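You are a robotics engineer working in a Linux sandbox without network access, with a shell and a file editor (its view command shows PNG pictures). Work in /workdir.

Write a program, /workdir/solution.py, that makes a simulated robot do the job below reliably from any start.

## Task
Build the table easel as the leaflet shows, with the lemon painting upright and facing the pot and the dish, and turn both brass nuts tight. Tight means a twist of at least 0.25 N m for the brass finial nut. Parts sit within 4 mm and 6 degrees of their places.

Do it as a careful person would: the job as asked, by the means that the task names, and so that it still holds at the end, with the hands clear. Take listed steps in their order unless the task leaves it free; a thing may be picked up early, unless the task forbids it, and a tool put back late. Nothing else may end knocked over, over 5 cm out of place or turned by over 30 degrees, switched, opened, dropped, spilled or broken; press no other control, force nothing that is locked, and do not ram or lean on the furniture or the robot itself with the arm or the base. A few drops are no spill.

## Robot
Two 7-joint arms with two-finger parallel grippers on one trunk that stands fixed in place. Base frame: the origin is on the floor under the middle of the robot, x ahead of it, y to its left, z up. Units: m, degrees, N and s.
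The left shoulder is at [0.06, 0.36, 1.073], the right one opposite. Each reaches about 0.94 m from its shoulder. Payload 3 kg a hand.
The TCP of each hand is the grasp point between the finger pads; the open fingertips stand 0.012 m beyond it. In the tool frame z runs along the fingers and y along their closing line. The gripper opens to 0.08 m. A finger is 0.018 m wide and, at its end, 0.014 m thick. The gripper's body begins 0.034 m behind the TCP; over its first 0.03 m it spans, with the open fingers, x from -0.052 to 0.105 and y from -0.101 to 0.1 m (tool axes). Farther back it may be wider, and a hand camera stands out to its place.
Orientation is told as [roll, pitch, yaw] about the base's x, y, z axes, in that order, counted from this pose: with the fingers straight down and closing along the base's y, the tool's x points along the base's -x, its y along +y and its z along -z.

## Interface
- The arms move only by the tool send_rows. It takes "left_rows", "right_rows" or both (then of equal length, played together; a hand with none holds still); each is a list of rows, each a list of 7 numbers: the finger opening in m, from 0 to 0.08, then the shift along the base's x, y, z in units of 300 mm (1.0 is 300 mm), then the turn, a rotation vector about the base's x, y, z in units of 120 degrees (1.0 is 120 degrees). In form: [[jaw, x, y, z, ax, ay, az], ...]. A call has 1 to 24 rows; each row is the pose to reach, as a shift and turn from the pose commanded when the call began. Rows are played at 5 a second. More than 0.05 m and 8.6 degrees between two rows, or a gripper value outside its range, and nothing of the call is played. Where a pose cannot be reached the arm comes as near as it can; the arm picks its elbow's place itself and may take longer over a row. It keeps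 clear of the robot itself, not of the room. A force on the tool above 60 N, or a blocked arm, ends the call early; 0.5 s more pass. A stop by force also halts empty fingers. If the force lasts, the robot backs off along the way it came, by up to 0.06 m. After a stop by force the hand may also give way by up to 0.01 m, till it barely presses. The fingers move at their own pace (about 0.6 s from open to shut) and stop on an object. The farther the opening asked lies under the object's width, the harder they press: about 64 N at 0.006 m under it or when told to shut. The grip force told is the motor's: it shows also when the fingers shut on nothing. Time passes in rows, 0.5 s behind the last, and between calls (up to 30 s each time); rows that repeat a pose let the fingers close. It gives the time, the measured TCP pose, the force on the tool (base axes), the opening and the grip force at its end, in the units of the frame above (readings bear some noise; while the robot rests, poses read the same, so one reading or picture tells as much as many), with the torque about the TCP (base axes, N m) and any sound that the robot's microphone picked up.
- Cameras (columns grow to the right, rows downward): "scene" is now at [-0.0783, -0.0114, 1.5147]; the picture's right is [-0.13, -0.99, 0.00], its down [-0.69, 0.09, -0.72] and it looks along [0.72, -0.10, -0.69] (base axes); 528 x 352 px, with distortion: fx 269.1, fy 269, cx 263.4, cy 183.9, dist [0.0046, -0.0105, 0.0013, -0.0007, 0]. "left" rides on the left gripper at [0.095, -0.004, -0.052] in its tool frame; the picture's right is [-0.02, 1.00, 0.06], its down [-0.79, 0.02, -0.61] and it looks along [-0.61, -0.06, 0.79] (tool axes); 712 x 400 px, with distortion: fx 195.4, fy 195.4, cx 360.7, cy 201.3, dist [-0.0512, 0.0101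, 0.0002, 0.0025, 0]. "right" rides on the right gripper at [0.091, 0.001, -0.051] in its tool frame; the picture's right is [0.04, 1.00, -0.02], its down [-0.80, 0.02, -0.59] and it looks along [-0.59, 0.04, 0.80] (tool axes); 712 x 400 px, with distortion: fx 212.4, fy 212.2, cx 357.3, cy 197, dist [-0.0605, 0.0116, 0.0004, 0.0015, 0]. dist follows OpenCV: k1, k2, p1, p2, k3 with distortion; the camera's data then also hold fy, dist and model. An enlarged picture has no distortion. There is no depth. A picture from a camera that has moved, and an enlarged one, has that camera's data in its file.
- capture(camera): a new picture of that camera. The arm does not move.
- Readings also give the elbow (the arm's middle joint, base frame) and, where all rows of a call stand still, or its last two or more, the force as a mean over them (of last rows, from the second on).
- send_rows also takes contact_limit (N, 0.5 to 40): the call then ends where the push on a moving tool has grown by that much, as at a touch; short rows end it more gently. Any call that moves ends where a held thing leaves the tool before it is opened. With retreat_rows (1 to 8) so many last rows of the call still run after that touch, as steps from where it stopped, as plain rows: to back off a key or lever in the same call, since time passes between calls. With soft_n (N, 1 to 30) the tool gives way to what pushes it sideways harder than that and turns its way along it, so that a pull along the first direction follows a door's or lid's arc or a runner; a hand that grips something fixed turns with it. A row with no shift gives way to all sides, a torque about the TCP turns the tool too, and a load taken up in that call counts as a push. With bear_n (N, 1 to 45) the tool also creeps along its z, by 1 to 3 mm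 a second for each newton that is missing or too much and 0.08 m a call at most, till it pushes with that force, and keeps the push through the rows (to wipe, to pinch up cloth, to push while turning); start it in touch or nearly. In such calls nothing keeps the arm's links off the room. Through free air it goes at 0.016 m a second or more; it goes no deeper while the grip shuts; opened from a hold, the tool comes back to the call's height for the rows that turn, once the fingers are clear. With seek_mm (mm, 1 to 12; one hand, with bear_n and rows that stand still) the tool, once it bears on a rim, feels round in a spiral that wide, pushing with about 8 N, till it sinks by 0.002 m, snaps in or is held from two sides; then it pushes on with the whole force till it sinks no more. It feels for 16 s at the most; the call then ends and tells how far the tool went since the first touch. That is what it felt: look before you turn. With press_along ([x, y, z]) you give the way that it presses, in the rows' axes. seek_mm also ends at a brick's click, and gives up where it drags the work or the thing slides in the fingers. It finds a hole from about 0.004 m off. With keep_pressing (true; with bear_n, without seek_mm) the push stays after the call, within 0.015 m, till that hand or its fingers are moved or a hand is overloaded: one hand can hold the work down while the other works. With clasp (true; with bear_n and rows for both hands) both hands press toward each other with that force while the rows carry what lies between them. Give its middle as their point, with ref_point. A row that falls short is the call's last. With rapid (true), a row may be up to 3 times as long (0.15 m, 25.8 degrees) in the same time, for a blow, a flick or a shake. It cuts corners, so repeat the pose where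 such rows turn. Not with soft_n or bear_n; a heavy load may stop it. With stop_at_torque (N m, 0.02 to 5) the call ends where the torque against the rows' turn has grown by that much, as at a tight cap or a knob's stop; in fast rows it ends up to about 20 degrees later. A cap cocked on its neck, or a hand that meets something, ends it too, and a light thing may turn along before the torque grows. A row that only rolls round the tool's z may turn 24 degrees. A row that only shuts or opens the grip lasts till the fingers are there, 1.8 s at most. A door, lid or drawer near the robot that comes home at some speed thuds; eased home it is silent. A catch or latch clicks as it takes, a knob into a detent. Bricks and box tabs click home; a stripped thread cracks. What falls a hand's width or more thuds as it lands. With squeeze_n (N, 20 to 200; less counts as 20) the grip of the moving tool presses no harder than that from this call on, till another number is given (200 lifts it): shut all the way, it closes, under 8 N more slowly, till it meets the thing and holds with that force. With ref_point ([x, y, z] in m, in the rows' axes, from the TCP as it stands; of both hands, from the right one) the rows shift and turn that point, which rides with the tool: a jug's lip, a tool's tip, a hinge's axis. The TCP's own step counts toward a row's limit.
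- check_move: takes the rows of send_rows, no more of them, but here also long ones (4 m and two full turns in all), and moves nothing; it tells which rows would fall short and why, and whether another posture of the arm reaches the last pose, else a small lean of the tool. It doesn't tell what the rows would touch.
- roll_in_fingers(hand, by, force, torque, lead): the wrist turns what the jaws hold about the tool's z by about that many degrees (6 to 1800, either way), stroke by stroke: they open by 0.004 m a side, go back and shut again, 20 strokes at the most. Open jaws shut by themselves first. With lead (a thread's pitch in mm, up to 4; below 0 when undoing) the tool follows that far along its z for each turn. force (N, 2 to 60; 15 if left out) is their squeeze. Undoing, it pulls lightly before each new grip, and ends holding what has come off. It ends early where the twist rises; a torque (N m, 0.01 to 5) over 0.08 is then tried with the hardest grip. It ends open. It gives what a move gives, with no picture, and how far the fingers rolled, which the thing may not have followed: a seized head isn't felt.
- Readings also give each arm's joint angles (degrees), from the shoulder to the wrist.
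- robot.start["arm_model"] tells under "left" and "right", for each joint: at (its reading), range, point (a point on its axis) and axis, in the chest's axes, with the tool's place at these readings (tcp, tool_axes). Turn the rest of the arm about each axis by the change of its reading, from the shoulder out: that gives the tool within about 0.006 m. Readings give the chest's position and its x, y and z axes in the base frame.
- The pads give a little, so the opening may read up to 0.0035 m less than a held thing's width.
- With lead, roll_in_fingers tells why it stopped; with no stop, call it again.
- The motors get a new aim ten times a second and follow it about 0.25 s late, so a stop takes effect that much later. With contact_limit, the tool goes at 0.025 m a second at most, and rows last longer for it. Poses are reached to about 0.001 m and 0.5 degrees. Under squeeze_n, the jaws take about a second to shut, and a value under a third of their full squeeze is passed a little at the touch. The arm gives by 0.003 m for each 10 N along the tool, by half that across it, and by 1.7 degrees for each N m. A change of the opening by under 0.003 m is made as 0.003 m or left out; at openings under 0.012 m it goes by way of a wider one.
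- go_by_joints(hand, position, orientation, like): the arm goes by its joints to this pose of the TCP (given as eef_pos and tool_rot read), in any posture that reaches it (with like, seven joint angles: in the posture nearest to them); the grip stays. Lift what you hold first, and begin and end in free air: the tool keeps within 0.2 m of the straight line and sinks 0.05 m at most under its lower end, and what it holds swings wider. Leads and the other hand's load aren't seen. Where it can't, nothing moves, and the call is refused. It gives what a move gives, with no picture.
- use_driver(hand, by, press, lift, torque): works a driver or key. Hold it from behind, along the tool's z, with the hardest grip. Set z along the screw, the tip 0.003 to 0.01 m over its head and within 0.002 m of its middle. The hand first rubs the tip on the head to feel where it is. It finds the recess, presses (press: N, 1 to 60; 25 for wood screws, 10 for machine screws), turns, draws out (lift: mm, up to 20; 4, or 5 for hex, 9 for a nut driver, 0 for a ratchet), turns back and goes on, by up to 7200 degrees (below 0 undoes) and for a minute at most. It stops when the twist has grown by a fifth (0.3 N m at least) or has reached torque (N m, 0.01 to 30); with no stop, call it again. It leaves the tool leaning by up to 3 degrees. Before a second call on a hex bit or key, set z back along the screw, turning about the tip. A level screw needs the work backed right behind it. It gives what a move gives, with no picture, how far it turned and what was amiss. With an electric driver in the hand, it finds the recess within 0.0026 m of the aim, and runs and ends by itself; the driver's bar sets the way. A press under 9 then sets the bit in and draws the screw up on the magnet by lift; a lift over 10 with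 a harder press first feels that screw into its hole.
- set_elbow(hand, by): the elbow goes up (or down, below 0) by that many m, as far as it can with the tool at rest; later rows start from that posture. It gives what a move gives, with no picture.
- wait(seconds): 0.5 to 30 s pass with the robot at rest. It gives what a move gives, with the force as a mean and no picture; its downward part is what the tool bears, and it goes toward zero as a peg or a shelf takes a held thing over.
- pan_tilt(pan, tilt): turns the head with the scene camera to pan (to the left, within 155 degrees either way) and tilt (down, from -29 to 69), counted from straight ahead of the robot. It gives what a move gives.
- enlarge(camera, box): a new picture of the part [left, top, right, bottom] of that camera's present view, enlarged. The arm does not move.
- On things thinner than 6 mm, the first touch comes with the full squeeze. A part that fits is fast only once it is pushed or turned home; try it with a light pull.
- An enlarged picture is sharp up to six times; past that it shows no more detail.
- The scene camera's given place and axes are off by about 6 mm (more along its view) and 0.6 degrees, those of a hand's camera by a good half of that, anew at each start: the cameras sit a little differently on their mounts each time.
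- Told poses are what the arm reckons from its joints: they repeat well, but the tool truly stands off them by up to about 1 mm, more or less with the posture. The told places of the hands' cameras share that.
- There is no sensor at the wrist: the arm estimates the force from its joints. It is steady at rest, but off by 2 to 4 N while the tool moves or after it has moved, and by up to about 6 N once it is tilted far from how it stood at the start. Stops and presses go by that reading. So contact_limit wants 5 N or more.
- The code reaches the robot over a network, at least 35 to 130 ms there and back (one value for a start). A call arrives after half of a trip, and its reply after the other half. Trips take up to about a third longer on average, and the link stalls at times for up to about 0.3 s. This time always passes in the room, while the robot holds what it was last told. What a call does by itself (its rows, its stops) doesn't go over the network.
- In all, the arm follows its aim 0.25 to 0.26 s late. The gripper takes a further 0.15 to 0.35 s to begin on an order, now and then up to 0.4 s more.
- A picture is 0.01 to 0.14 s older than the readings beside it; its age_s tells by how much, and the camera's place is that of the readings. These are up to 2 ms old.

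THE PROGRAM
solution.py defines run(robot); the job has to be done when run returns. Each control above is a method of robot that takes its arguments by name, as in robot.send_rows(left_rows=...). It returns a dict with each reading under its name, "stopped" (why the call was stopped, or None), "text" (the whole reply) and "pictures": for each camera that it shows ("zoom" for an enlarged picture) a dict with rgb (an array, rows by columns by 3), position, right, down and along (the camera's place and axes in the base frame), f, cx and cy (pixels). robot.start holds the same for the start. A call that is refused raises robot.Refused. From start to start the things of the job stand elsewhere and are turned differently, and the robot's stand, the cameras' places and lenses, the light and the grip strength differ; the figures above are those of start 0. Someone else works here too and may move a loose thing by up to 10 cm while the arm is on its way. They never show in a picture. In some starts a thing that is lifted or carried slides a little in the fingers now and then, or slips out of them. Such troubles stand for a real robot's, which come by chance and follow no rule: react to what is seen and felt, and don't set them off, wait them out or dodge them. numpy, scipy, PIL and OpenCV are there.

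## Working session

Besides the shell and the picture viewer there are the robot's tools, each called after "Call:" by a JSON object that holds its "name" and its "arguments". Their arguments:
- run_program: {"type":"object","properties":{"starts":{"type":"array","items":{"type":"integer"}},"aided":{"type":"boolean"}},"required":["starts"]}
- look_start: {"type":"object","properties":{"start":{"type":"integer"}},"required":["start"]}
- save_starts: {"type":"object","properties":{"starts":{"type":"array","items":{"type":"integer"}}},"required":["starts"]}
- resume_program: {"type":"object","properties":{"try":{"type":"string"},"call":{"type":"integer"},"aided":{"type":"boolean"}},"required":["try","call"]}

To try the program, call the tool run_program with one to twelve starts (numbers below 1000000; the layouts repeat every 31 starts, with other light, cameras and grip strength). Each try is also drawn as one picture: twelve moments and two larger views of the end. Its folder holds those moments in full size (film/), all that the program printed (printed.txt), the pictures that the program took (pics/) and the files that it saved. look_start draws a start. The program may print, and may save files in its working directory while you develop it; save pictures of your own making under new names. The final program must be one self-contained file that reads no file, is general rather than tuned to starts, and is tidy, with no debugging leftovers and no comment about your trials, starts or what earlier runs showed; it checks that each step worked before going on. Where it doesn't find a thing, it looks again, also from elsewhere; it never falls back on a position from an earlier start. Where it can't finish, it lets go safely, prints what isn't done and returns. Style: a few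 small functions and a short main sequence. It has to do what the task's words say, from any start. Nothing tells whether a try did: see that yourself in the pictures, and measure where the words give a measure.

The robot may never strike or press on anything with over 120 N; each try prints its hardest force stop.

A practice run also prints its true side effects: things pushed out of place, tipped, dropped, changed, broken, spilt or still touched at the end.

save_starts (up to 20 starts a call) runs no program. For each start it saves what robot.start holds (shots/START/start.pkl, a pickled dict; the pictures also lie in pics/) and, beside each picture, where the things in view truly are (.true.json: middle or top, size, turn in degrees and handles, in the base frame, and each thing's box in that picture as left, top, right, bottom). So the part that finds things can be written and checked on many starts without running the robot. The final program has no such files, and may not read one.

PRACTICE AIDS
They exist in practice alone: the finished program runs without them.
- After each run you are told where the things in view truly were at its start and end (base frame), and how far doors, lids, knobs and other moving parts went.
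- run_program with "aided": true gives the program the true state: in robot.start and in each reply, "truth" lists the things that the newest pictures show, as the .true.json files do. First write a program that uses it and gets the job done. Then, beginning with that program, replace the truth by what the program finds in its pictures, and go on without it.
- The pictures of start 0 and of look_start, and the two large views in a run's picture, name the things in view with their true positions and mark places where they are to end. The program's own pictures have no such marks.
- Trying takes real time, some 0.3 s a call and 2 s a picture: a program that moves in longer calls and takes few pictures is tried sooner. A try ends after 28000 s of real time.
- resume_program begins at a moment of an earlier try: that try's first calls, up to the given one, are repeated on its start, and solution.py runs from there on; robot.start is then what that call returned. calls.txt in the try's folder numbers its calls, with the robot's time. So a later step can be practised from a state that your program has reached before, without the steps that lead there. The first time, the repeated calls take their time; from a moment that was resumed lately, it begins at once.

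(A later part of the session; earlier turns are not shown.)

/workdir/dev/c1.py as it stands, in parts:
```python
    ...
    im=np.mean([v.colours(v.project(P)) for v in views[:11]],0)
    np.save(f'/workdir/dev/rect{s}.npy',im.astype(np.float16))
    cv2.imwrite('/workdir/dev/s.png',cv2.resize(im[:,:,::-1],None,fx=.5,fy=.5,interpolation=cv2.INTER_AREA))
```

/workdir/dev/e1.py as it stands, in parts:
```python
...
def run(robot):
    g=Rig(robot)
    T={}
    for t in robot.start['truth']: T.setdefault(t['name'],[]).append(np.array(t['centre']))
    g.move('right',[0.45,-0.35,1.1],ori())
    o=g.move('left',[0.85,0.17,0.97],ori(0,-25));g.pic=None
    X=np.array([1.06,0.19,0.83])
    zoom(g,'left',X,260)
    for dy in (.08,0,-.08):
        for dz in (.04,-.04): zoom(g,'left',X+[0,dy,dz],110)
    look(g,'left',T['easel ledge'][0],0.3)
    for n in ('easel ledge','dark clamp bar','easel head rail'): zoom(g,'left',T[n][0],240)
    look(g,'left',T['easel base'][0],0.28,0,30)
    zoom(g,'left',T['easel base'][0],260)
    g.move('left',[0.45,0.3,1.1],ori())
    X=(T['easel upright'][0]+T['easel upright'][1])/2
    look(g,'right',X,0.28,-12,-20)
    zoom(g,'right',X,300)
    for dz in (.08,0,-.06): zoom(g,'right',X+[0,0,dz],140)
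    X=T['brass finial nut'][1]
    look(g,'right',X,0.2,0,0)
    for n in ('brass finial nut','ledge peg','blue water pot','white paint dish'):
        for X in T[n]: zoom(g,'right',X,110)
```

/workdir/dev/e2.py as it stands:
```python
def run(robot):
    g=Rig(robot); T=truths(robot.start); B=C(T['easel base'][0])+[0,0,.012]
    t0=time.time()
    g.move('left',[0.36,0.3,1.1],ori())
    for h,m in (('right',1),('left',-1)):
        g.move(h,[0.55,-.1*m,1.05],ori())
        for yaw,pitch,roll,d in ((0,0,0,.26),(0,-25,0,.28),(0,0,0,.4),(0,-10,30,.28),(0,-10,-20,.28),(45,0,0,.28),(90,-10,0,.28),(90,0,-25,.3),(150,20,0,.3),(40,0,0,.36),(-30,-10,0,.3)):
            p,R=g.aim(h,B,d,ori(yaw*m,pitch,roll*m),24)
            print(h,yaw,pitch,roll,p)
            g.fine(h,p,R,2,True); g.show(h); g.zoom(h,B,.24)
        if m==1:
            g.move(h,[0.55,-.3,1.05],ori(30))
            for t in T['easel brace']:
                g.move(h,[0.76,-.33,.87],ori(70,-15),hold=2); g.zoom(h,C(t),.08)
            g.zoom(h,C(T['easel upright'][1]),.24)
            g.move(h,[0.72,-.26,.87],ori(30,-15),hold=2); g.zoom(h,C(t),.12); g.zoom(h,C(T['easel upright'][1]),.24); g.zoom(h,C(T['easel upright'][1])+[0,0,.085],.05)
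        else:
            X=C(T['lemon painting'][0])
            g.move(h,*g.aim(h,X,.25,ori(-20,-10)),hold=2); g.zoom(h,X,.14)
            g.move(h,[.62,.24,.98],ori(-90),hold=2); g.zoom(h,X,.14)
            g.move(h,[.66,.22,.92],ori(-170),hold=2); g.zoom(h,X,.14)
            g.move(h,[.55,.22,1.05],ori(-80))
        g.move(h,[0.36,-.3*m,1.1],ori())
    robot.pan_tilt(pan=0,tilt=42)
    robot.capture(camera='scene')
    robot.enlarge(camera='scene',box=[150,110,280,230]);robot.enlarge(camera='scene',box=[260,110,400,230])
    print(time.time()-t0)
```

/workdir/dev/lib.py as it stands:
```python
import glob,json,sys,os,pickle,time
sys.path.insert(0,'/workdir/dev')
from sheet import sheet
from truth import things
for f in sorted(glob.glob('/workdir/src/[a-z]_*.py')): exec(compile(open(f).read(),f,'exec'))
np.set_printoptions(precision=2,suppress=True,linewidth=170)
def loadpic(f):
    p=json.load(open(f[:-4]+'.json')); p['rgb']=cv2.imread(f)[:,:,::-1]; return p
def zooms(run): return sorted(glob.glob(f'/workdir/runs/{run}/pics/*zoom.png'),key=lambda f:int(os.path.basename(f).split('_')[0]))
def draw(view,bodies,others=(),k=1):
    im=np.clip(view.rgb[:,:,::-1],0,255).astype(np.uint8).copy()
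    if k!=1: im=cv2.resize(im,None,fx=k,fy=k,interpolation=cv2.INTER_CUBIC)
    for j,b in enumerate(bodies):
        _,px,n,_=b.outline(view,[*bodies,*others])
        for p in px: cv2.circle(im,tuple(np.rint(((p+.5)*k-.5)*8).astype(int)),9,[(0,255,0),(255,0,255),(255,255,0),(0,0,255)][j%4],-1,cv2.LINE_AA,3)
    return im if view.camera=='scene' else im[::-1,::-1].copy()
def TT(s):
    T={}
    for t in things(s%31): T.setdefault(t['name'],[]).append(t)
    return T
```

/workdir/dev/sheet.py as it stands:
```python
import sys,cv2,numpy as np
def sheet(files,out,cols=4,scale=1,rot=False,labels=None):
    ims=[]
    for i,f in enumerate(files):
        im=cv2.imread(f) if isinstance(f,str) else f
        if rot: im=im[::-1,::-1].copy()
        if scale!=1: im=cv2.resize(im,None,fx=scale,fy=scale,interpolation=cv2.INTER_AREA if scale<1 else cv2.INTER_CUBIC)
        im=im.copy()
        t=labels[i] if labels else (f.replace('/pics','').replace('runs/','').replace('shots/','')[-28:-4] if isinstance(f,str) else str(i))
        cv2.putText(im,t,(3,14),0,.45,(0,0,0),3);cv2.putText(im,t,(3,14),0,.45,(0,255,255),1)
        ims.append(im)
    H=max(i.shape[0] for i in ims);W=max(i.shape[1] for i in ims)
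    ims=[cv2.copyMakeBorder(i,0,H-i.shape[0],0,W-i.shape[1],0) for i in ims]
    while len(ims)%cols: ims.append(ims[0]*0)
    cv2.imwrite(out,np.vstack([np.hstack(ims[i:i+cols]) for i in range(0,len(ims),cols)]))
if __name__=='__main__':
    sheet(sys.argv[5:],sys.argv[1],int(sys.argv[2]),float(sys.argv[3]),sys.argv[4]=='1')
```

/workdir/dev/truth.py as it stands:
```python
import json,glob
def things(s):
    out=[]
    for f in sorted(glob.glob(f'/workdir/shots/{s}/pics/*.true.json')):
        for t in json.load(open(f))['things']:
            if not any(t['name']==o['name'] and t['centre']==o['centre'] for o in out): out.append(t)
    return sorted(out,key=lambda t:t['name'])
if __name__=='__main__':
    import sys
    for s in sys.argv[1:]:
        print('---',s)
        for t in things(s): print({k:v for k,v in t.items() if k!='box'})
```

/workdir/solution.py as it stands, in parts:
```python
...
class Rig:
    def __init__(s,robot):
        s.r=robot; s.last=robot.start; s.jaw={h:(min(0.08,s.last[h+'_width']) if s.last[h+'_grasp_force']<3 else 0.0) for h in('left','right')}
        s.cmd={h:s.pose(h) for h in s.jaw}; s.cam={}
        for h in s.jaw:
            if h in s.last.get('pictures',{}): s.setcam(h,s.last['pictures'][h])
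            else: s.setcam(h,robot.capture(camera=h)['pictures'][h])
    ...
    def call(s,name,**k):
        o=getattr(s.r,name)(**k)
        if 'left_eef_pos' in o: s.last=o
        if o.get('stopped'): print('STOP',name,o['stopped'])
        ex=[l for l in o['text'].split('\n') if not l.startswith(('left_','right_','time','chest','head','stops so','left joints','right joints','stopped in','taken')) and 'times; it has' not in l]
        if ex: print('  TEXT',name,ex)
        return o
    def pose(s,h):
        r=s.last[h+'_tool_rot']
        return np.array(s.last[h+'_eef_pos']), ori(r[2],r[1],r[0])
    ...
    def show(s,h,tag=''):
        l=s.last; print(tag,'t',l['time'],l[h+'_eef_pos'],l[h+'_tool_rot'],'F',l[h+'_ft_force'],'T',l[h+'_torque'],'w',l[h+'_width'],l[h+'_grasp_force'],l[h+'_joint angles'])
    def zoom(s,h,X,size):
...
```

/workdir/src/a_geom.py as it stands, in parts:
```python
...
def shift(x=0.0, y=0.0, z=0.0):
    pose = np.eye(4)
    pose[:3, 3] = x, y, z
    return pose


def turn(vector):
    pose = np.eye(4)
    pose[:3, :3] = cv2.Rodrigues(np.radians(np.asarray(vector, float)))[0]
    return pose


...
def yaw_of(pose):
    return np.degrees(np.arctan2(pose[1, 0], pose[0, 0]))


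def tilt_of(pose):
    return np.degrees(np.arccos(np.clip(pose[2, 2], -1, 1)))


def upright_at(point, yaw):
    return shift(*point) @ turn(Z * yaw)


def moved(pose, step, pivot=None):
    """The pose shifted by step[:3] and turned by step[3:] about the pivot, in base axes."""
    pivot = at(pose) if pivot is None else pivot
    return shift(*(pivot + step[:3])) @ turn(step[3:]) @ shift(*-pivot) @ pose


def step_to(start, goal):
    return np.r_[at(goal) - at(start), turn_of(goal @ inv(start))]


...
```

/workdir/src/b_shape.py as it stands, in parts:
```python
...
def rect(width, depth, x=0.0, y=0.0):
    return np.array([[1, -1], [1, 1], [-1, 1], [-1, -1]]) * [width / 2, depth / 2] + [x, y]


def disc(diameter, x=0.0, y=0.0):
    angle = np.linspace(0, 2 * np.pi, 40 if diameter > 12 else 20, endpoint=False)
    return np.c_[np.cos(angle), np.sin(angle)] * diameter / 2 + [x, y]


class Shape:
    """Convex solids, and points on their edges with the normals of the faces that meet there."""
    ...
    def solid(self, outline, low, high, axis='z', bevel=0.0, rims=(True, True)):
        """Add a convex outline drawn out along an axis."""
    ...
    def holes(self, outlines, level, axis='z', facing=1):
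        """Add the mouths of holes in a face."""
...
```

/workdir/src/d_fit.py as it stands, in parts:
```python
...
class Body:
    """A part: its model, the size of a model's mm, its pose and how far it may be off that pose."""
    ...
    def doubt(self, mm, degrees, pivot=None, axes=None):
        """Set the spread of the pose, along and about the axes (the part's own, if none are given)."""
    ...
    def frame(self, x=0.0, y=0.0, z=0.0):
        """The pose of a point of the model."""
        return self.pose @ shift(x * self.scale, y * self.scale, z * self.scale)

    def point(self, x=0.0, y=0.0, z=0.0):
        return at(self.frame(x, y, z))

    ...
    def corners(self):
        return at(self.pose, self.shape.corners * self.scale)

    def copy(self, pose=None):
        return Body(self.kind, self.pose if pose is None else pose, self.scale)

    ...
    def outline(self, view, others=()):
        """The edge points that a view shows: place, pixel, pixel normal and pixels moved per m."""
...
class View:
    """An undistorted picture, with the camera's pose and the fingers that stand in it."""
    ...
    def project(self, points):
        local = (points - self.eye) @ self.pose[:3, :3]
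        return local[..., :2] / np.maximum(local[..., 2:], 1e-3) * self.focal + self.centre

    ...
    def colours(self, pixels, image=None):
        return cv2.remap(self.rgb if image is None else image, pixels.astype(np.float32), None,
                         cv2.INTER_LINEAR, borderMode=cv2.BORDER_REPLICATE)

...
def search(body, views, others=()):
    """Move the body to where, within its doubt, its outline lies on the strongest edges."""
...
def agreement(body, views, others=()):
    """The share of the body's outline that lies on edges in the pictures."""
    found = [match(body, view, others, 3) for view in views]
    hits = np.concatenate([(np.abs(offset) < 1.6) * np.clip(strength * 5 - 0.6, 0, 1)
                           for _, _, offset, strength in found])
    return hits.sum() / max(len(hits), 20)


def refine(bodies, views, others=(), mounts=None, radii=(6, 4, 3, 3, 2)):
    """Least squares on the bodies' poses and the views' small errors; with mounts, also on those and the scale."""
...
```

View /workdir/dev/s.png

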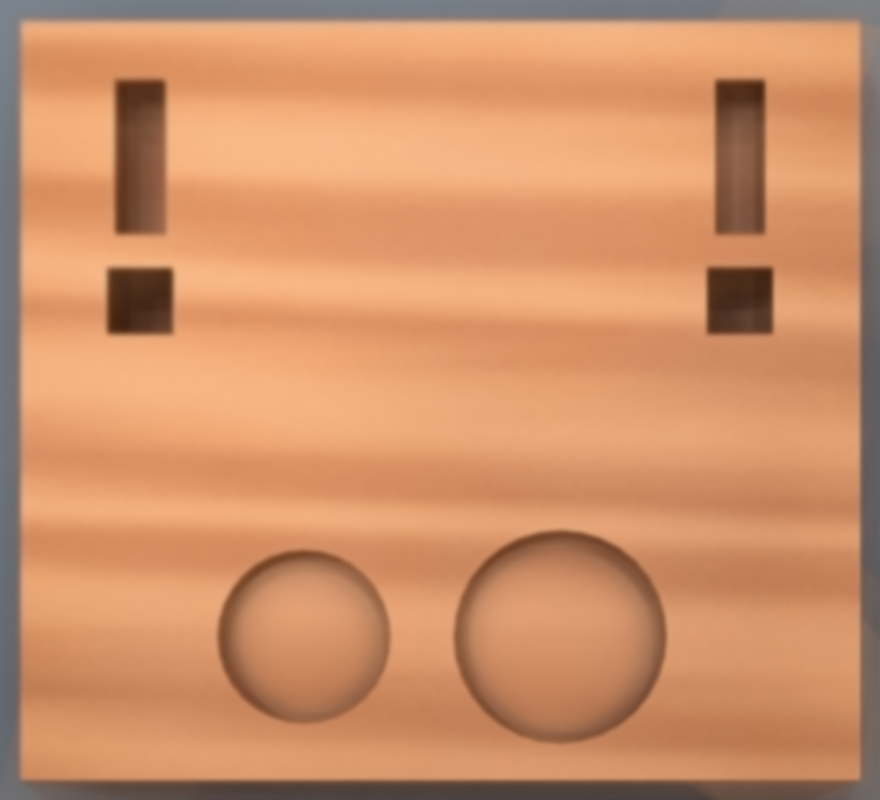

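```bash
cd /workdir; cat > src/c_parts.py <<'E'
SPAN = 75          # from the middle of the base to each upright
ROW = 25           # the uprights' row on the base
POST = 190         # an upright without its stud
PEG_LEVEL = 70     # the cross hole above an upright's foot
SLOT = 61          # the middle of a brace's slot on the base
RECESS = {'pot': (-34, -59), 'dish': (30, -59)}
BRACE_OUTLINE = np.array([[-27.5, 0], [27.5, 0], [27.5, 8], [-13.5, 40], [-27.5, 40]])


def pair(outline, spacing=SPAN):
    return [outline + [side * spacing, 0] for side in (-1, 1)]


def bar(length, width, height, holes):
    return Shape().solid(rect(length, width), 0, height).holes(holes, height)


SHAPES = {
    'base': Shape().solid(rect(210, 190), -26, 0).holes(
        pair(rect(16.5, 16.5, 0, ROW)) + pair(rect(12.5, 38.5, 0, SLOT))
        + [disc(43.2, *RECESS['pot']), disc(53.2, *RECESS['dish'])], 0),
    'upright': Shape().solid(rect(16, 16), 0, POST, bevel=0.8).solid(disc(6), POST, 217, rims=(False, False))
    .holes([disc(8.6, PEG_LEVEL)], 8, 'y').holes([disc(8.6, PEG_LEVEL)], -8, 'y', -1),
    'brace': Shape().solid(BRACE_OUTLINE, -6, 6, 'x', 0.8).solid(rect(12, 38), -10, 0, rims=(True, False)),
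    'peg': Shape().solid(rect(20, 22, 0, -11), -4, 4, bevel=0.6).solid(disc(8), 0, 26, 'y', rims=(False, False)),
    'ledge': bar(200, 44, 16, pair(rect(17, 17)) + [rect(125, 9)]),
    'clamp': bar(190, 30, 15, pair(rect(17, 17))),
    'rail': bar(184, 24, 13, pair(disc(7))),
    'painting': bar(123, 8, 88, []),
    'nut': Shape().solid(disc(22.6), 0, 13).holes([disc(6)], 13),
    'pot': Shape().solid(disc(42), 0, 40).holes([disc(36)], 40),
    'dish': Shape().solid(disc(52), 0, 18).holes([disc(46)], 18),
    'rack': bar(100, 116, 30, []),
    'stand': bar(80, 50, 20, []),
}


E
cat > dev/c2.py <<'E'
from lib import *
def edges1d(p,x):
    d=np.abs(np.gradient(p)); o=[]
    for i in range(2,len(d)-2):
        if d[i]==d[max(0,i-8):i+9].max() and d[i]>.25*d.max(): o.append(x[i]+(x[1]-x[0])*(d[i+1]-d[i-1])/(2*(2*d[i]-d[i-1]-d[i+1])))
    return np.array(o)
for s in (2,21):
    im=np.load(f'rect{s}.npy').astype(float)[...,0]**2; xs=np.arange(-110,110,.125); ys=np.arange(100,-100,-.125)
    for y in (25,61,-59): i=int((100-y)*8); print('y',y,edges1d(im[i-10:i+10].mean(0),xs))
    for x in (-75,75,-34,30): i=int((110+x)*8); print('x',x,edges1d(im[:,i-10:i+10].mean(1),ys))
mounts,bp,sc=pickle.load(open('cal2.pkl','rb')); T=TT(2); table=at(bp)[2]-26*sc
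V=lambda r,n,c:View(loadpic(f'/workdir/runs/{r}_start2/pics/{n:03d}_zoom.png'),c,mounts[c])
def rectify(v,b,o,u,w,k=8):
    g=np.stack(np.meshgrid(np.arange(-w[0],w[0],1/k),np.arange(w[1],-w[1],-1/k)),2)
    im=v.colours(v.project(at(b.pose,(np.array(o)+g@np.array(u))*b.scale))); raw=im[...,0]**2; im=im[:,:,::-1].astype(np.uint8).copy()
    for x in range(-w[0],w[0],5):
        for y in range(-w[1],w[1],5): cv2.circle(im,((x+w[0])*k,(w[1]-y)*k),2 if x==0 or y==0 else 1,(0,255,0),-1)
    return im,raw
ims=[]
for kind,name,n,h in (('ledge','easel ledge',14,16),('clamp','dark clamp bar',15,15),('rail','easel head rail',16,13)):
    t=T[name][0]; b=Body(kind,upright_at([*t['centre'][:2],table],t['yaw']),sc); v=V('005',n,'left')
    refine([b.doubt(2,[.1,.1,1])],[v]); im,raw=rectify(v,b,(0,0,h),(X,Y),(110,30))
    print(kind,agreement(b,[v]),at(b.pose)*1000,edges1d(raw[236:245].mean(0),np.arange(-110,110,.125)),edges1d(raw[:,276:285].mean(1),np.arange(30,-30,-.125)),edges1d(raw[:,870:890].mean(1),np.arange(30,-30,-.125)))
t=T['easel brace'][1]; b=Body('brace',upright_at([*t['centre'][:2],table+30*sc],t['yaw']),sc); vs=[V('007',n,'right') for n in (59,62)]
refine([b.doubt(1,[.1,.1,1])],vs); ims+=[draw(vs[0],[b]),rectify(vs[0],b,(-6,0,20),(Y,Z),(40,25))[0]]
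t=T['ledge peg'][1]; b=Body('peg',upright_at([*t['centre'][:2],table+4*sc],t['yaw'])@shift(0,-.0025,0),sc); vs=[V('005',34,'right')]
search(b.doubt([1,1,.3],[.1,.1,1]),vs);refine([b],vs); ims+=[draw(vs[0],[b])]
t=T['easel upright'][0]; b=Body('upright',upright_at([*t['centre'][:2],table+5*sc],t['yaw']),sc); vs=[V('005',n,'right') for n in (25,27,24)]+[V('007',n,'right') for n in (60,62,63)]
refine([b.doubt([1,1,.3],[.2,.2,1])],vs,radii=(12,8,6,4,3)); ims+=[draw(vs[0],[b]),draw(vs[1],[b]),rectify(vs[0],b,(0,0,200),(X,Z),(40,25))[0],rectify(vs[1],b,(0,8,70),(X,Z),(40,25))[0]]; print(at(b.pose)*1000,table)
for kind,name,n,i in (('nut','brass finial nut',32,1),('nut','brass finial nut',31,0),('pot','blue water pot',35,0),('dish','white paint dish',36,0)):
    t=T[name][i]; b=Body(kind,upright_at([*t['centre'][:2],table],0),sc); vs=[V('005',n,'right')]
    search(b.doubt([1,1,.3],.01),vs);refine([b],vs); ims+=[draw(vs[0],[b])]; print(kind,at(b.pose)*1000,t['centre'],agreement(b,vs))
t=T['lemon painting'][0]; b=Body('painting',upright_at([*t['centre'][:2],table+4*sc],t['yaw']),sc); vs=[V('007',n,'left') for n in (121,124,126)]
refine([b.doubt(1,1)],vs);ims+=[draw(vs[0],[b])];print(at(b.pose)*1000,tilt_of(b.pose))
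sheet(ims,'s.png',3,.85)
E
cd dev; python3 c2.py
```

```text
y 25 [-104.59  -83.41  -66.51   66.5    83.35  104.79]
y 61 [-104.64  -81.41  -68.41   68.52   81.39  104.86]
y -59 [-104.67  -55.63  -12.38    3.36   56.65  104.86]
x -75 [ 94.53  80.31  41.25  33.38  16.29 -94.86]
x 75 [ 94.51  80.33  41.17  33.38  16.32 -94.86]
x -34 [ 94.57 -37.4  -80.81 -94.88]
x 30 [ 94.54 -32.44 -85.77 -94.88]
y 25 [-104.71  -83.44  -66.59   66.51   83.37  104.9 ]
y 61 [-104.72  -81.46  -68.48   68.67   81.39  104.9 ]
y -59 [-104.77  -55.75  -12.34    3.29    7.4    56.81  104.91]
x -75 [ 94.58  80.26  41.34  33.26  16.24 -94.89]
x 75 [ 94.61  80.41  41.22  33.38  16.36 -94.89]
x -34 [ 94.54 -37.4  -80.92 -94.89]
x 30 [ 94.65 -32.45 -85.91 -94.89]
ledge 1.0 [798.21 253.13 732.67] [-83.86 -66.27 -62.73  62.83  66.03  83.62  99.84] [ 21.83   8.84  -8.97 -21.65] [ 21.65   4.47  -4.59 -21.9 ]
clamp 0.94736844 [769.85 155.97 732.61] [-83.84 -66.19  66.    83.62  94.89] [ 14.66   8.81  -8.78 -14.67] [ 14.79 -14.93]
rail 1.0 [744.36 349.61 733.24] [-78.73 -71.31  71.36  78.63  91.82] [ 11.78   3.66  -3.75 -11.9 ] [ 11.73 -12.08 -15.72]
[ 892.44 -191.26  737.74] 0.7328446355623112
nut [ 653.38 -208.6   733.1 ] [0.653, -0.209, 0.739] 0.45075634
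nut [ 563.75 -194.28  733.19] [0.563, -0.194, 0.739] 0.27741808
pot [ 646.37 -292.32  733.23] [0.646, -0.292, 0.752] 0.9270833
dish [ 723.18 -233.59  733.22] [0.723, -0.234, 0.741] 0.9266969
[591.89 240.07 736.03] 0.03520778983642119
```

View /workdir/dev/s.png

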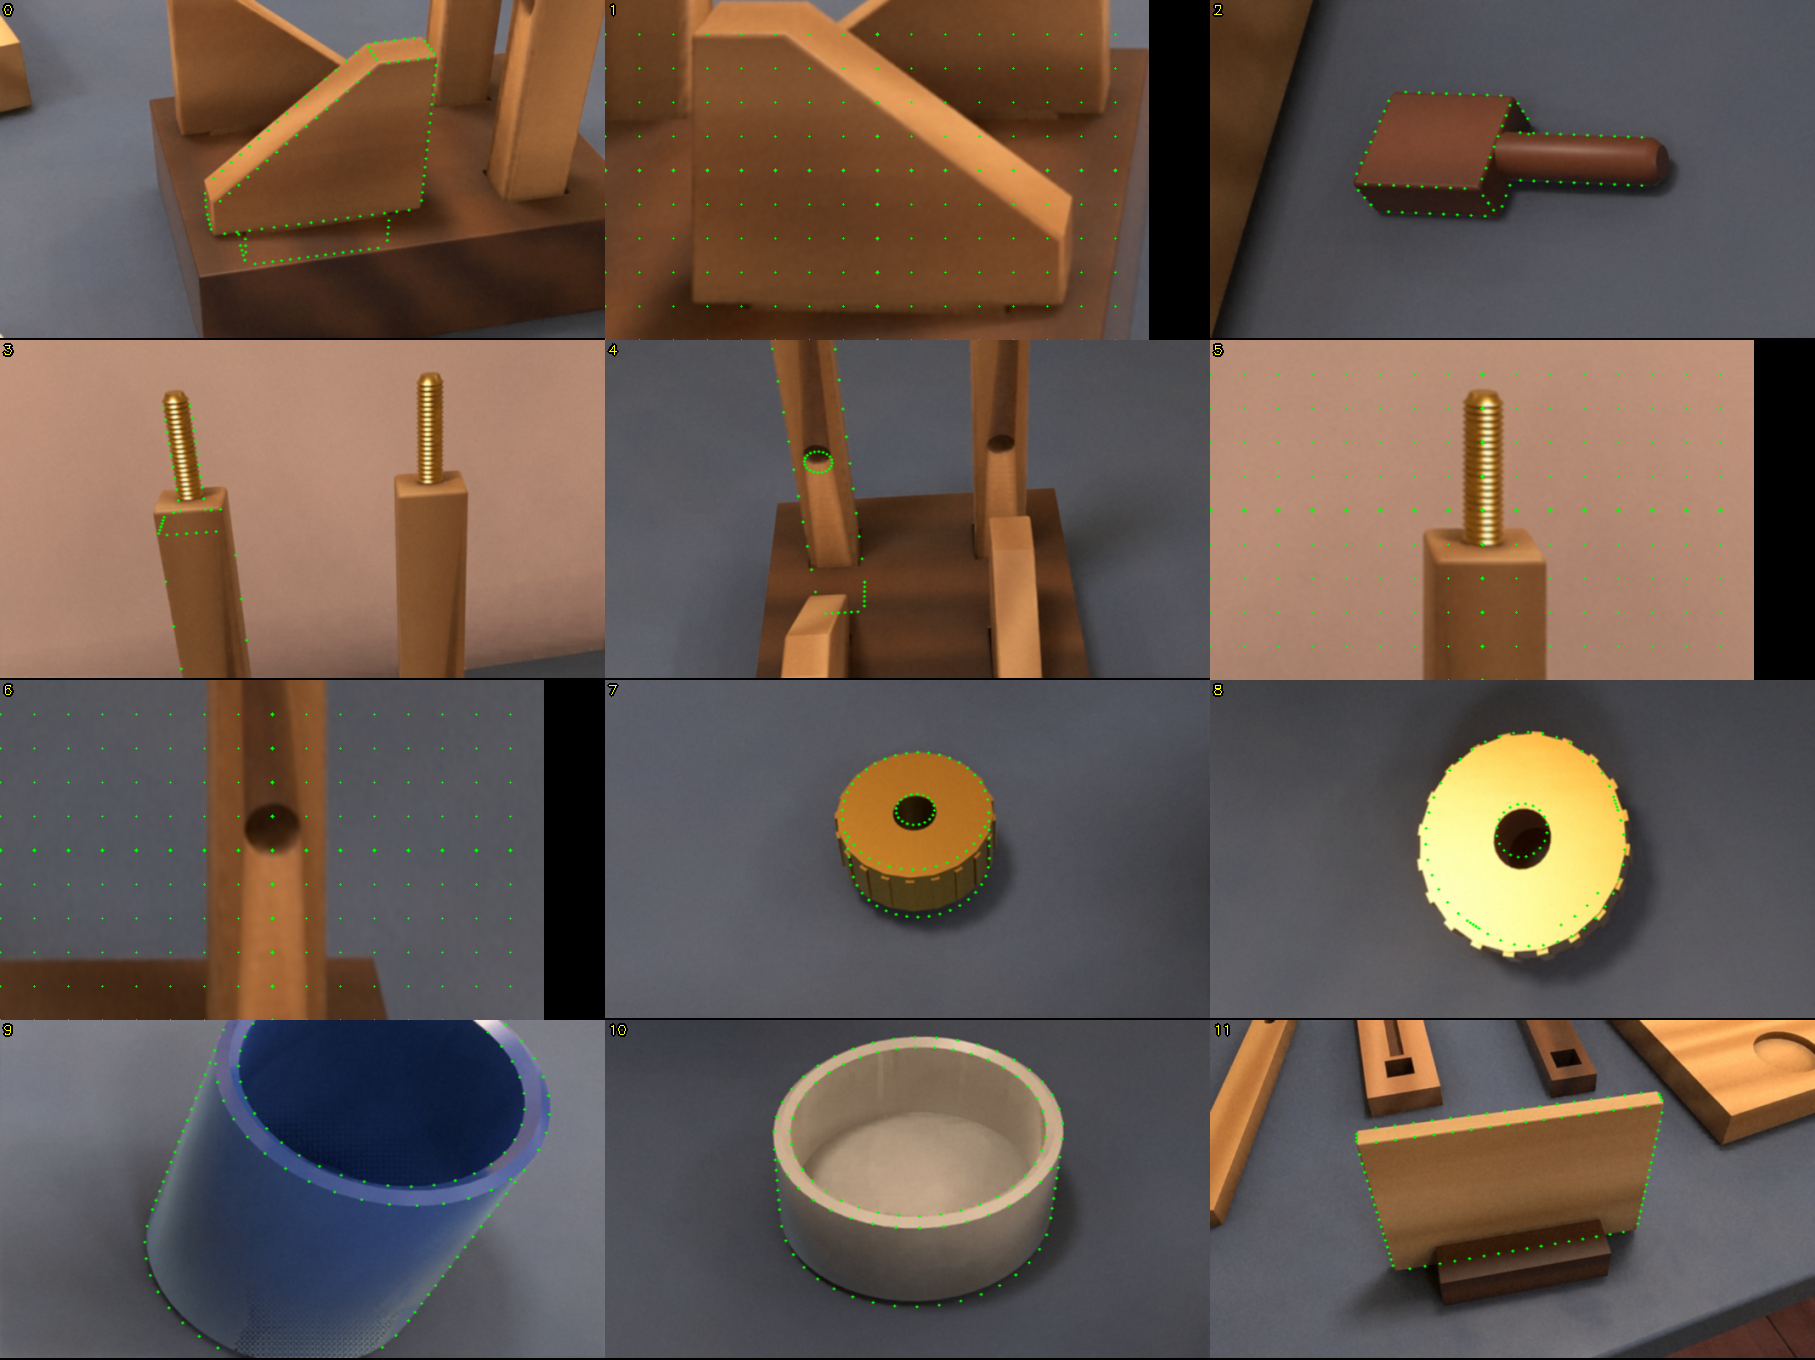

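```bash
cd /workdir; python3 - <<'E'
import re
f='src/c_parts.py'; s=open(f).read()
for a,b in (('POST = 190','POST = 195'),('PEG_LEVEL = 70','PEG_LEVEL = 73'),('[27.5, 8]','[27.5, 10]'),('16.5, 16.5','16.6, 16.6'),('12.5, 38.5','12.6, 38.7'),('SLOT = 61  ','SLOT = 60.9'),('disc(8.6','disc(8.1'),('rect(17, 17)','rect(17.4, 17.4)'),('rect(125, 9)','rect(125.3, 8.8)'),('disc(7))','disc(7.2))'),('disc(22.6)','disc(23.6)'),('[disc(6)], 13','[disc(6.3)], 13'),('disc(8), 0, 26','disc(7.6), 0, 26.5')): assert a in s,a; s=s.replace(a,b)
open(f,'w').write(s)
E
cat > src/e_hand.py <<'E'
# ---------------------------------------------------------------- the robot

DOWN = np.diag([-1.0, 1.0, -1.0, 1.0])


class Trouble(Exception):
    """A step did not work."""


def tool_pose(point, heading=0.0, lean=(0.0, 0.0, 0.0)):
    """Fingers down and turned to the heading, then leant by a level rotation vector."""
    return shift(*point) @ turn(lean) @ turn(Z * heading) @ DOWN


class Hand:
    """One arm with its gripper and camera."""

    def __init__(self, robot, name, readings):
        self.robot, self.name, self.readings = robot, name, readings
        self.side = 1 if name == 'left' else -1
        self.aim, self.jaw = self.pose, min(self.width, 0.08)
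        self.lens = (robot.start.get('pictures') or {}).get(name) or robot.capture(camera=name)['pictures'][name]
        self.camera = inv(self.pose) @ View(self.lens, name).told
        self.mount = np.eye(4)

    @property
    def pose(self):
        roll, pitch, yaw = self.readings[self.name + '_tool_rot']
        return shift(*self.readings[self.name + '_eef_pos']) @ turn(Z * yaw) @ turn(Y * pitch) @ turn(X * roll) @ DOWN

    @property
    def width(self):
        return self.readings[self.name + '_width']

    @property
    def force(self):
        return np.array(self.readings[self.name + '_ft_force'])

    def play(self, poses, **options):
        """Send the poses as rows; tell why the arm stopped, if it did."""
        for first in range(0, len(poses), 24):
            batch = poses[first:first + 24]
            rows = [[self.jaw, *step_to(self.aim, pose) / np.repeat([0.3, 120], 3)] for pose in batch]
            reply = self.robot.send_rows(**{self.name + '_rows': np.array(rows).tolist()}, **options)
            self.readings.update(reply)
            self.aim = self.pose if reply['stopped'] or 'bear_n' in options or 'soft_n' in options else batch[-1]
            if reply['stopped']:
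                return reply['stopped']
        return None

    def move(self, goal, mm=25, degrees=7, rest=0, **options):
        """Go straight to the pose in rows of at most this size."""
        step = step_to(self.aim, goal)
        count = int(np.ceil(max(np.linalg.norm(step[:3]) / (mm * MM), np.linalg.norm(step[3:]) / degrees, 1)))
        return self.play([moved(self.aim, step * (i + 1) / count) for i in range(count)] + [goal] * rest, **options)

    def open(self, jaw, **options):
        self.jaw = float(np.clip(jaw, 0, 0.08))
        self.play([self.aim] * 3, **options)

    def look(self, points, margin=0.015):
        """An enlarged picture round these points."""
        local = at(inv(self.pose @ self.camera), np.atleast_2d(points))
        depth = np.maximum(local[:, 2:], 0.03)
        flat = np.clip(np.vstack([(local[:, :2] + sign * margin) / depth for sign in (-1, 1)]), -1.6, 1.6)
        square = (flat ** 2).sum(1, keepdims=True)
        k1, k2 = self.lens['dist'][:2]
        pixels = flat * (1 + k1 * square + k2 * square ** 2) * self.lens['f'] + [self.lens['cx'], self.lens['cy']]
        size = np.array(self.lens['rgb'].shape[1::-1]) - 1
        low, high = np.clip(pixels.min(0), 0, size), np.clip(pixels.max(0), 0, size)
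        half = size / 2 * np.clip(((high - low) / size).max(), 1 / 6, 1)
        middle = np.clip((low + high) / 2, half, size - half)
        reply = self.robot.enlarge(camera=self.name, box=np.r_[middle - half, middle + half].tolist())
        return View(reply['pictures']['zoom'], self.name, self.mount)


E
cat > dev/dbg.py <<'E'
import pickle,time,sys
np.set_printoptions(precision=2,suppress=True,linewidth=170)
LOG=open('log.txt','w',buffering=1)
def log(*a): print(*a,file=LOG)
NP=[0]
def draw(view,bodies,others=(),tag=''):
    im=np.clip(view.rgb[:,:,::-1],0,255).astype(np.uint8).copy()
    for j,b in enumerate(bodies):
        _,px,n,_=b.outline(view,[*bodies,*others])
        for p in px: cv2.circle(im,tuple(np.rint(p*8).astype(int)),8,[(0,255,0),(255,0,255),(255,255,0),(0,0,255)][j%4],-1,cv2.LINE_AA,3)
    NP[0]+=1; cv2.imwrite(f'd{NP[0]:03d}_{tag}.jpg',im if view.camera=='scene' else im[::-1,::-1])
def extra(o): return [l for l in o['text'].split('\n') if not l.startswith(('left_','right_','time','chest','head','stops so','left joints','right joints','taken')) and 'times; it has' not in l]
def show(h,tag=''):
    l=h.readings;n=h.name; log(tag,'t',l['time'],at(h.pose)*1000,l[n+'_tool_rot'],'F',l[n+'_ft_force'],'T',l[n+'_torque'],'w',l[n+'_width'],l[n+'_grasp_force'],extra(l) or '')
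def truths(o,T=None):
    N={}
    for t in o.get('truth',[]): N.setdefault(t['name'],[]).append(t)
    return {**(T or {}),**N}
E
cat > dev/e3.py <<'E'
def run(robot):
    rd=dict(robot.start); L,R=Hand(robot,'left',rd),Hand(robot,'right',rd); T=truths(robot.start)
    L.mount=moved(np.eye(4),np.array([.5e-3,.32e-3,-.84e-3,.02,-.27,-.11])); R.mount=moved(np.eye(4),np.array([-.29e-3,-1.24e-3,4.87e-3,.08,-.18,.13]))
    sc=.9323e-3; base=Body('base',upright_at([.68426,-.06858,.76282],-97.72),sc); table=.76282-26*sc
    L.move(tool_pose([.4,.28,1.1])); R.move(tool_pose([.7,-.15,1.0]),rest=2)
    p0=R.aim
    for ax,st in ((0,.2e-3),(1,.2e-3),(2,.2e-3),(4,.1)):
        out=[]
        for k in (1,2,3,4,5,6,7,8,7,6,5,4,3,2,1,0):
            d=np.zeros(6); d[ax]=k*st; R.move(moved(p0,d)); out.append(step_to(p0,R.pose)*[1e3,1e3,1e3,1,1,1])
        log('axis',ax); log(np.array(out).T[[0,2,4] if ax!=1 else [1,3]])
    t=T['easel upright'][1]; up=Body('upright',upright_at([*t['centre'][:2],table+5*sc],t['yaw']),sc)
    hd=t['yaw']-90
    R.move(tool_pose(up.point(0,60,260),hd),rest=2); v=R.look(up.corners()); search(up.doubt(1,1),[v]); refine([up],[v]); draw(v,[up],tag='up'); log(at(up.pose)*1000,yaw_of(up.pose),tilt_of(up.pose))
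    hd=yaw_of(up.pose)-90
    R.jaw=.035; R.move(tool_pose(up.point(0,0,250),hd)); R.move(tool_pose(up.point(0,0,186),hd),8); show(R,'at'); R.open(0); show(R,'shut')
    for dz in (1,1,2,4,8,20,40): R.move(shift(0,0,dz*MM)@R.aim,5,rest=2); show(R,'lift')
    grip=inv(tool_pose(up.point(0,0,186),hd))@up.pose
    goal=base.frame(75,25,6)@turn(Z*180)
    R.move(shift(0,0,.05)@goal@inv(grip)); R.move(goal@inv(grip),10,rest=2)
    for i in range(3):
        up.pose=R.pose@grip; v=R.look([up.point(),up.point(0,0,80),base.point(75,25,0)],.025); v2=R.look(up.corners())
        refine([up.doubt(1,1,up.point(0,0,186)),base.doubt(1,[.01,.01,.3])],[v,v2]); draw(v,[up,base],tag='held');draw(v2,[up,base],tag='held')
        log('grip change',step_to(R.pose@grip,up.pose)*[1e3,1e3,1e3,1,1,1]); grip=inv(R.pose)@up.pose
        goal=base.frame(75,25,4-i)@turn(Z*180); e=step_to(up.pose,goal); log('err',e*[1e3,1e3,1e3,1,1,1])
        if i: e[3:]=0
        R.move(moved(R.aim,e,at(up.pose)),rest=1)
    for i in range(14):
        R.move(shift(0,0,-2*MM)@R.aim,1,rest=2); log(base.local(at(R.pose@grip)),end=' ') if 0 else show(R,str(base.local(at(R.pose@grip))))
        if R.force[2]>40: break
    R.open(.035); show(R,'open'); up.pose=R.pose@grip
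    R.move(shift(0,0,.06)@R.aim); R.move(shift(-.08,0,0)@R.aim,rest=2); v=R.look(np.vstack([up.corners(),base.corners()])); draw(v,[up,base],tag='in')
    o=robot.capture(camera='right'); log([t for t in o['truth'] if 'upr' in t['name'] or 'base' in t['name']])
    R.jaw=0; R.move(tool_pose(base.point(0,-125,60))); R.move(tool_pose(base.point(0,-112,0)),10)
    for y in range(-108,-90,2): R.move(tool_pose(base.point(0,y,0)),1,rest=2); show(R,'push')
    R.move(tool_pose(base.point(0,-125,0))); R.move(tool_pose(base.point(0,-125,160)))
E
cat src/[a-e]_*.py dev/dbg.py dev/e3.py > solution.py
```

```text
(no output)
```

Call:
{"name": "run_program", "arguments": {"starts": [21], "aided": true}}

```text
start 21: the program ran to its end; ended at 129 s after 121 calls; force stops 0; side effects: none; picture: runs/008_start21/film.png
truly, at the start (base frame, m): easel base middle [0.685, -0.069, 0.751], turned -98.0 degrees; easel upright middle [0.844, -0.272, 0.845], turned 73.0 degrees; easel brace middle [0.792, -0.256, 0.781], turned -107.0 degrees; ledge peg middle [0.695, -0.254, 0.743], turned -116.0 degrees; easel upright middle [0.828, -0.322, 0.845], turned 72.0 degrees; easel brace middle [0.777, -0.306, 0.781], turned -107.0 degrees; ledge peg middle [0.532, -0.246, 0.743], turned -18.0 degrees; easel ledge middle [0.755, 0.105, 0.746], turned -17.0 degrees; lemon painting middle [0.644, 0.257, 0.783], turned 70.0 degrees; dark clamp bar middle [0.788, 0.152, 0.746], turned -15.0 degrees; easel head rail middle [0.791, 0.213, 0.745], turned -19.0 degrees; blue water pot middle [0.663, -0.328, 0.757], turned 0.0 degrees; white paint dish middle [0.77, -0.445, 0.747], turned -25.0 degrees; brass finial nut middle [0.594, -0.206, 0.745], turned -56.0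 degrees; brass finial nut middle [0.585, -0.307, 0.745], turned -105.0 degrees; slotted block middle [0.644, 0.257, 0.748], turned -110.0 degrees
truly, at the end (base frame, m): easel base middle [0.697, -0.07, 0.751], turned -97.0 degrees; easel upright middle [0.844, -0.272, 0.845], turned 73.0 degrees; easel brace middle [0.793, -0.256, 0.781], turned -107.0 degrees; ledge peg middle [0.695, -0.254, 0.743], turned -116.0 degrees; easel upright middle [0.711, -0.143, 0.845], turned 82.0 degrees; easel brace middle [0.777, -0.306, 0.781], turned -107.0 degrees; ledge peg middle [0.532, -0.246, 0.743], turned -18.0 degrees; easel ledge middle [0.755, 0.105, 0.746], turned -17.0 degrees; lemon painting middle [0.644, 0.257, 0.783], turned 70.0 degrees; dark clamp bar middle [0.788, 0.152, 0.746], turned -15.0 degrees; easel head rail middle [0.791, 0.213, 0.745], turned -19.0 degrees; blue water pot middle [0.663, -0.328, 0.757], turned 0.0 degrees; white paint dish middle [0.77, -0.445, 0.747], turned -25.0 degrees; brass finial nut middle [0.594, -0.206, 0.745], turned -56.0 degrees; brass finial nut middle [0.585, -0.307, 0.745], turned -105.0 degrees; slotted block middle [0.644, 0.257, 0.748], turned -110.0 degrees
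```

```bash
cd /workdir; D=$(ls -d runs/* | tail -1); ls $D; cat $D/log.txt
```

```text
calls.txt
d001_up.jpg
d002_held.jpg
d003_held.jpg
d004_held.jpg
d005_held.jpg
d006_held.jpg
d007_held.jpg
d008_in.jpg
film
film.png
log.txt
pics
printed.txt
solution.py
axis 0
[[ 0.   0.   1.1  0.9  0.9  0.9  1.4  1.4  1.4  1.4  1.4  1.4  0.5  0.5  0.5  0.5]
 [-0.2 -0.2 -0.6 -0.1 -0.1 -0.1 -0.1  0.2  0.2  0.2  0.2  0.2  0.3  0.2  0.2  0.2]
 [ 0.1  0.1  0.1  0.1  0.1  0.1  0.1  0.1  0.1  0.1  0.1  0.1  0.1  0.1  0.1  0.1]]
axis 1
[[ 0.   0.   0.8  0.8  0.8  0.8  0.8  2.   1.9  0.9  1.   1.   1.   1.  -0.3 -0.2]
 [ 0.   0.   0.   0.   0.   0.   0.   0.   0.   0.   0.   0.   0.   0.   0.   0. ]]
axis 2
[[0.5 0.5 0.5 0.4 0.4 0.4 0.4 0.4 0.4 0.4 0.4 0.4 0.4 0.3 0.3 0.3]
 [0.1 0.1 0.1 1.3 1.3 1.3 1.3 1.3 1.3 1.3 1.3 1.3 1.3 0.2 0.2 0.2]
 [0.1 0.1 0.1 0.1 0.1 0.1 0.1 0.1 0.1 0.1 0.1 0.1 0.1 0.1 0.1 0.1]]
axis 4
[[0.3 0.3 0.3 0.3 0.3 0.4 0.4 0.4 0.4 0.4 0.4 0.4 0.4 0.4 0.3 0.3]
 [0.2 0.2 0.2 0.2 0.1 0.3 0.2 0.2 0.2 0.2 0.2 0.2 0.2 0.5 0.2 0.3]
 [0.1 0.1 0.1 0.1 0.6 0.6 0.6 0.6 0.6 0.6 0.6 0.6 0.6 0.  0.1 0.1]]
[ 829.01 -322.26  743.83] 71.81773157423886 0.3568909395007245
at t 61.6 [ 827.6 -321.1  916.6] [0.2, -0.2, -18.3] F [-1.8, 0.0, 0.5] T [0.15, -0.33, 0.31] w 0.0348 0.0 
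shut t 63.4 [ 828.3 -321.3  917.3] [0.2, -0.2, -18.3] F [-2.1, -0.1, 0.0] T [0.19, -0.29, 0.02] w 0.0148 53.6 
lift t 64.5 [ 828.3 -321.1  918.5] [0.2, -0.2, -18.3] F [-2.3, -0.3, -0.8] T [0.15, -0.29, 0.15] w 0.0148 54.0 
lift t 65.7 [ 828.2 -321.6  919.1] [0.2, -0.2, -18.3] F [-2.3, -0.1, -1.1] T [0.13, -0.25, 0.03] w 0.0148 53.8 
lift t 66.9 [ 828.1 -321.3  921. ] [0.2, -0.2, -18.3] F [-2.3, -0.5, -3.3] T [0.21, -0.38, -0.02] w 0.0148 53.9 
lift t 68.0 [ 828.1 -321.7  925. ] [0.2, -0.2, -18.3] F [-1.0, -1.1, -1.3] T [0.12, -0.18, 0.12] w 0.0148 54.3 
lift t 69.4 [ 827.9 -321.4  933.5] [0.2, -0.2, -18.3] F [0.1, -0.2, -0.5] T [0.04, -0.16, -0.06] w 0.0148 53.9 
lift t 71.4 [ 827.8 -321.4  952.9] [0.2, -0.2, -18.3] F [0.6, -0.1, -2.1] T [-0.03, -0.09, 0.17] w 0.0148 54.2 
lift t 74.2 [ 828.  -321.6  993. ] [0.2, -0.2, -18.3] F [0.4, -0.5, -2.9] T [0.23, -0.02, 0.05] w 0.0148 54.1 
grip change [-1.05  0.52  0.46  0.01  0.34 -0.09]
err [ 2.08 -0.89 -3.44 -0.12 -0.48  0.21]
grip change [-0.88  0.42 -0.26  0.2   0.52 -0.05]
err [-0.05 -1.28 -0.1  -0.25 -0.51  0.16]
grip change [ 0.28  0.1  -0.41  0.03  0.07 -0.07]
err [ 0.1   0.12 -0.54 -0.28 -0.58  0.24]
[75.25 24.92 -0.31] t 83.9 [ 698.5 -142.6  935.6] [0.2, 0.0, -7.7] F [-1.4, 2.3, -0.4] T [-0.06, -0.14, 0.18] w 0.0148 53.4 
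[75.61 24.64 -2.14] t 85.5 [ 698.2 -142.9  933.9] [0.2, 0.0, -7.7] F [-0.8, 2.0, 0.0] T [-0.1, -0.14, 0.14] w 0.0148 54.2 
[75.37 24.83 -4.71] t 87.0 [ 698.4 -142.7  931.5] [0.2, 0.0, -7.7] F [0.2, 2.4, -0.6] T [-0.12, -0.24, 0.19] w 0.0148 54.2 
[75.25 24.92 -6.32] t 88.6 [ 698.5 -142.6  930. ] [0.2, 0.0, -7.7] F [0.6, 1.8, -0.3] T [-0.06, -0.3, 0.19] w 0.0148 53.9 
[75.7  24.76 -9.21] t 90.2 [ 698.3 -143.   927.3] [0.2, 0.0, -7.7] F [1.7, 0.4, 1.0] T [-0.14, 0.08, 0.11] w 0.0148 53.9 
[ 75.23  25.03 -10.61] t 91.7 [ 698.6 -142.6  926. ] [0.2, 0.0, -7.7] F [-0.3, 0.4, 0.8] T [-0.02, -0.12, 0.1] w 0.0148 53.2 
[ 75.55  25.07 -12.97] t 93.3 [ 698.6 -142.9  923.8] [0.2, 0.0, -7.7] F [-0.6, 0.0, 0.7] T [0.06, -0.28, 0.18] w 0.0148 53.6 
[ 75.56  24.96 -14.68] t 94.9 [ 698.5 -142.9  922.2] [0.2, 0.0, -7.7] F [-1.8, 0.6, 0.7] T [-0.01, -0.42, 0.06] w 0.0148 53.7 
[ 75.25  24.92 -17.15] t 96.4 [ 698.5 -142.6  919.9] [0.2, 0.0, -7.7] F [-1.5, 1.2, 0.2] T [-0.01, -0.33, 0.13] w 0.0148 54.0 
[ 75.44  25.06 -18.98] t 98.0 [ 698.6 -142.8  918.2] [0.2, 0.0, -7.7] F [-0.9, 1.3, 0.6] T [0.04, -0.32, 0.19] w 0.0148 53.7 
[ 75.32  25.15 -19.62] t 99.6 [ 698.7 -142.7  917.6] [0.2, 0.0, -7.7] F [-0.7, 1.6, 3.1] T [0.11, -0.27, 0.17] w 0.0148 54.2 
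[ 74.99  25.21 -19.62] t 101.1 [ 698.8 -142.4  917.6] [0.2, 0.0, -7.7] F [-1.4, 1.1, 6.9] T [-0.09, -0.18, 0.17] w 0.0148 53.2 
[ 75.16  25.23 -19.62] t 102.7 [ 699.1 -142.6  917.6] [0.2, 0.1, -7.7] F [-2.1, 1.6, 10.2] T [0.03, -0.01, 0.21] w 0.0148 53.5 
[ 75.05  25.54 -19.62] t 104.3 [ 699.1 -142.5  917.6] [0.2, 0.0, -7.7] F [-2.2, 0.3, 13.9] T [-0.03, 0.11, 0.14] w 0.0148 53.7 
open t 106.7 [ 699.1 -142.5  917.6] [0.2, 0.0, -7.7] F [-0.3, 0.2, 0.9] T [0.02, -0.2, 0.14] w 0.0348 0.0 
[{'name': 'easel base', 'centre': [0.685, -0.069, 0.751], 'size': [0.196, 0.177, 0.024], 'yaw': -98.0, 'tilt': 0, 'foot_top_z': [0.739, 0.763]}, {'name': 'easel upright', 'centre': [0.844, -0.272, 0.845], 'size': [0.015, 0.015, 0.203], 'yaw': 73.0, 'tilt': 0, 'foot_top_z': [0.743, 0.947]}, {'name': 'easel upright', 'centre': [0.698, -0.141, 0.845], 'size': [0.015, 0.015, 0.203], 'yaw': 82.0, 'tilt': 0, 'foot_top_z': [0.743, 0.947]}]
push t 115.5 [583.9 -55.1 762.1] [-0.1, 0.0, 0.2] F [-1.7, -0.2, -1.9] T [-0.04, -0.37, 0.24] w 0.0 41.1 
push t 116.8 [586.1 -55.2 762.4] [-0.1, 0.0, 0.2] F [-3.0, -1.1, -1.9] T [0.17, -0.27, 0.13] w 0.0 41.2 
push t 118.2 [587.5 -54.9 762.6] [-0.2, 0.1, 0.2] F [-5.5, -0.6, -1.3] T [0.2, -0.31, 0.17] w 0.0 41.5 
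push t 119.6 [589.4 -56.2 762.8] [-0.1, 0.1, 0.2] F [-3.8, 0.0, -1.0] T [0.09, -0.26, 0.12] w 0.0 41.9 
push t 120.9 [591.2 -56.2 762.8] [-0.2, 0.1, 0.2] F [-3.3, 0.8, -0.3] T [0.01, -0.26, 0.1] w 0.0 41.2 
push t 122.3 [593.4 -56.5 763.1] [-0.1, 0.0, 0.2] F [-3.4, 0.2, -0.4] T [0.1, -0.42, 0.0] w 0.0 40.9 
push t 123.7 [595.1 -56.2 762.8] [-0.2, 0.0, 0.2] F [-3.6, 0.6, 1.2] T [-0.07, -0.28, 0.13] w 0.0 41.2 
push t 125.0 [596.7 -56.3 762.9] [-0.2, 0.1, 0.2] F [-3.0, 0.5, 0.2] T [0.06, -0.16, 0.22] w 0.0 41.7 
push t 126.4 [598.3 -56.3 763.1] [-0.2, 0.1, 0.2] F [-3.2, 0.2, 0.6] T [0.09, -0.11, 0.09] w 0.0 41.4 
```

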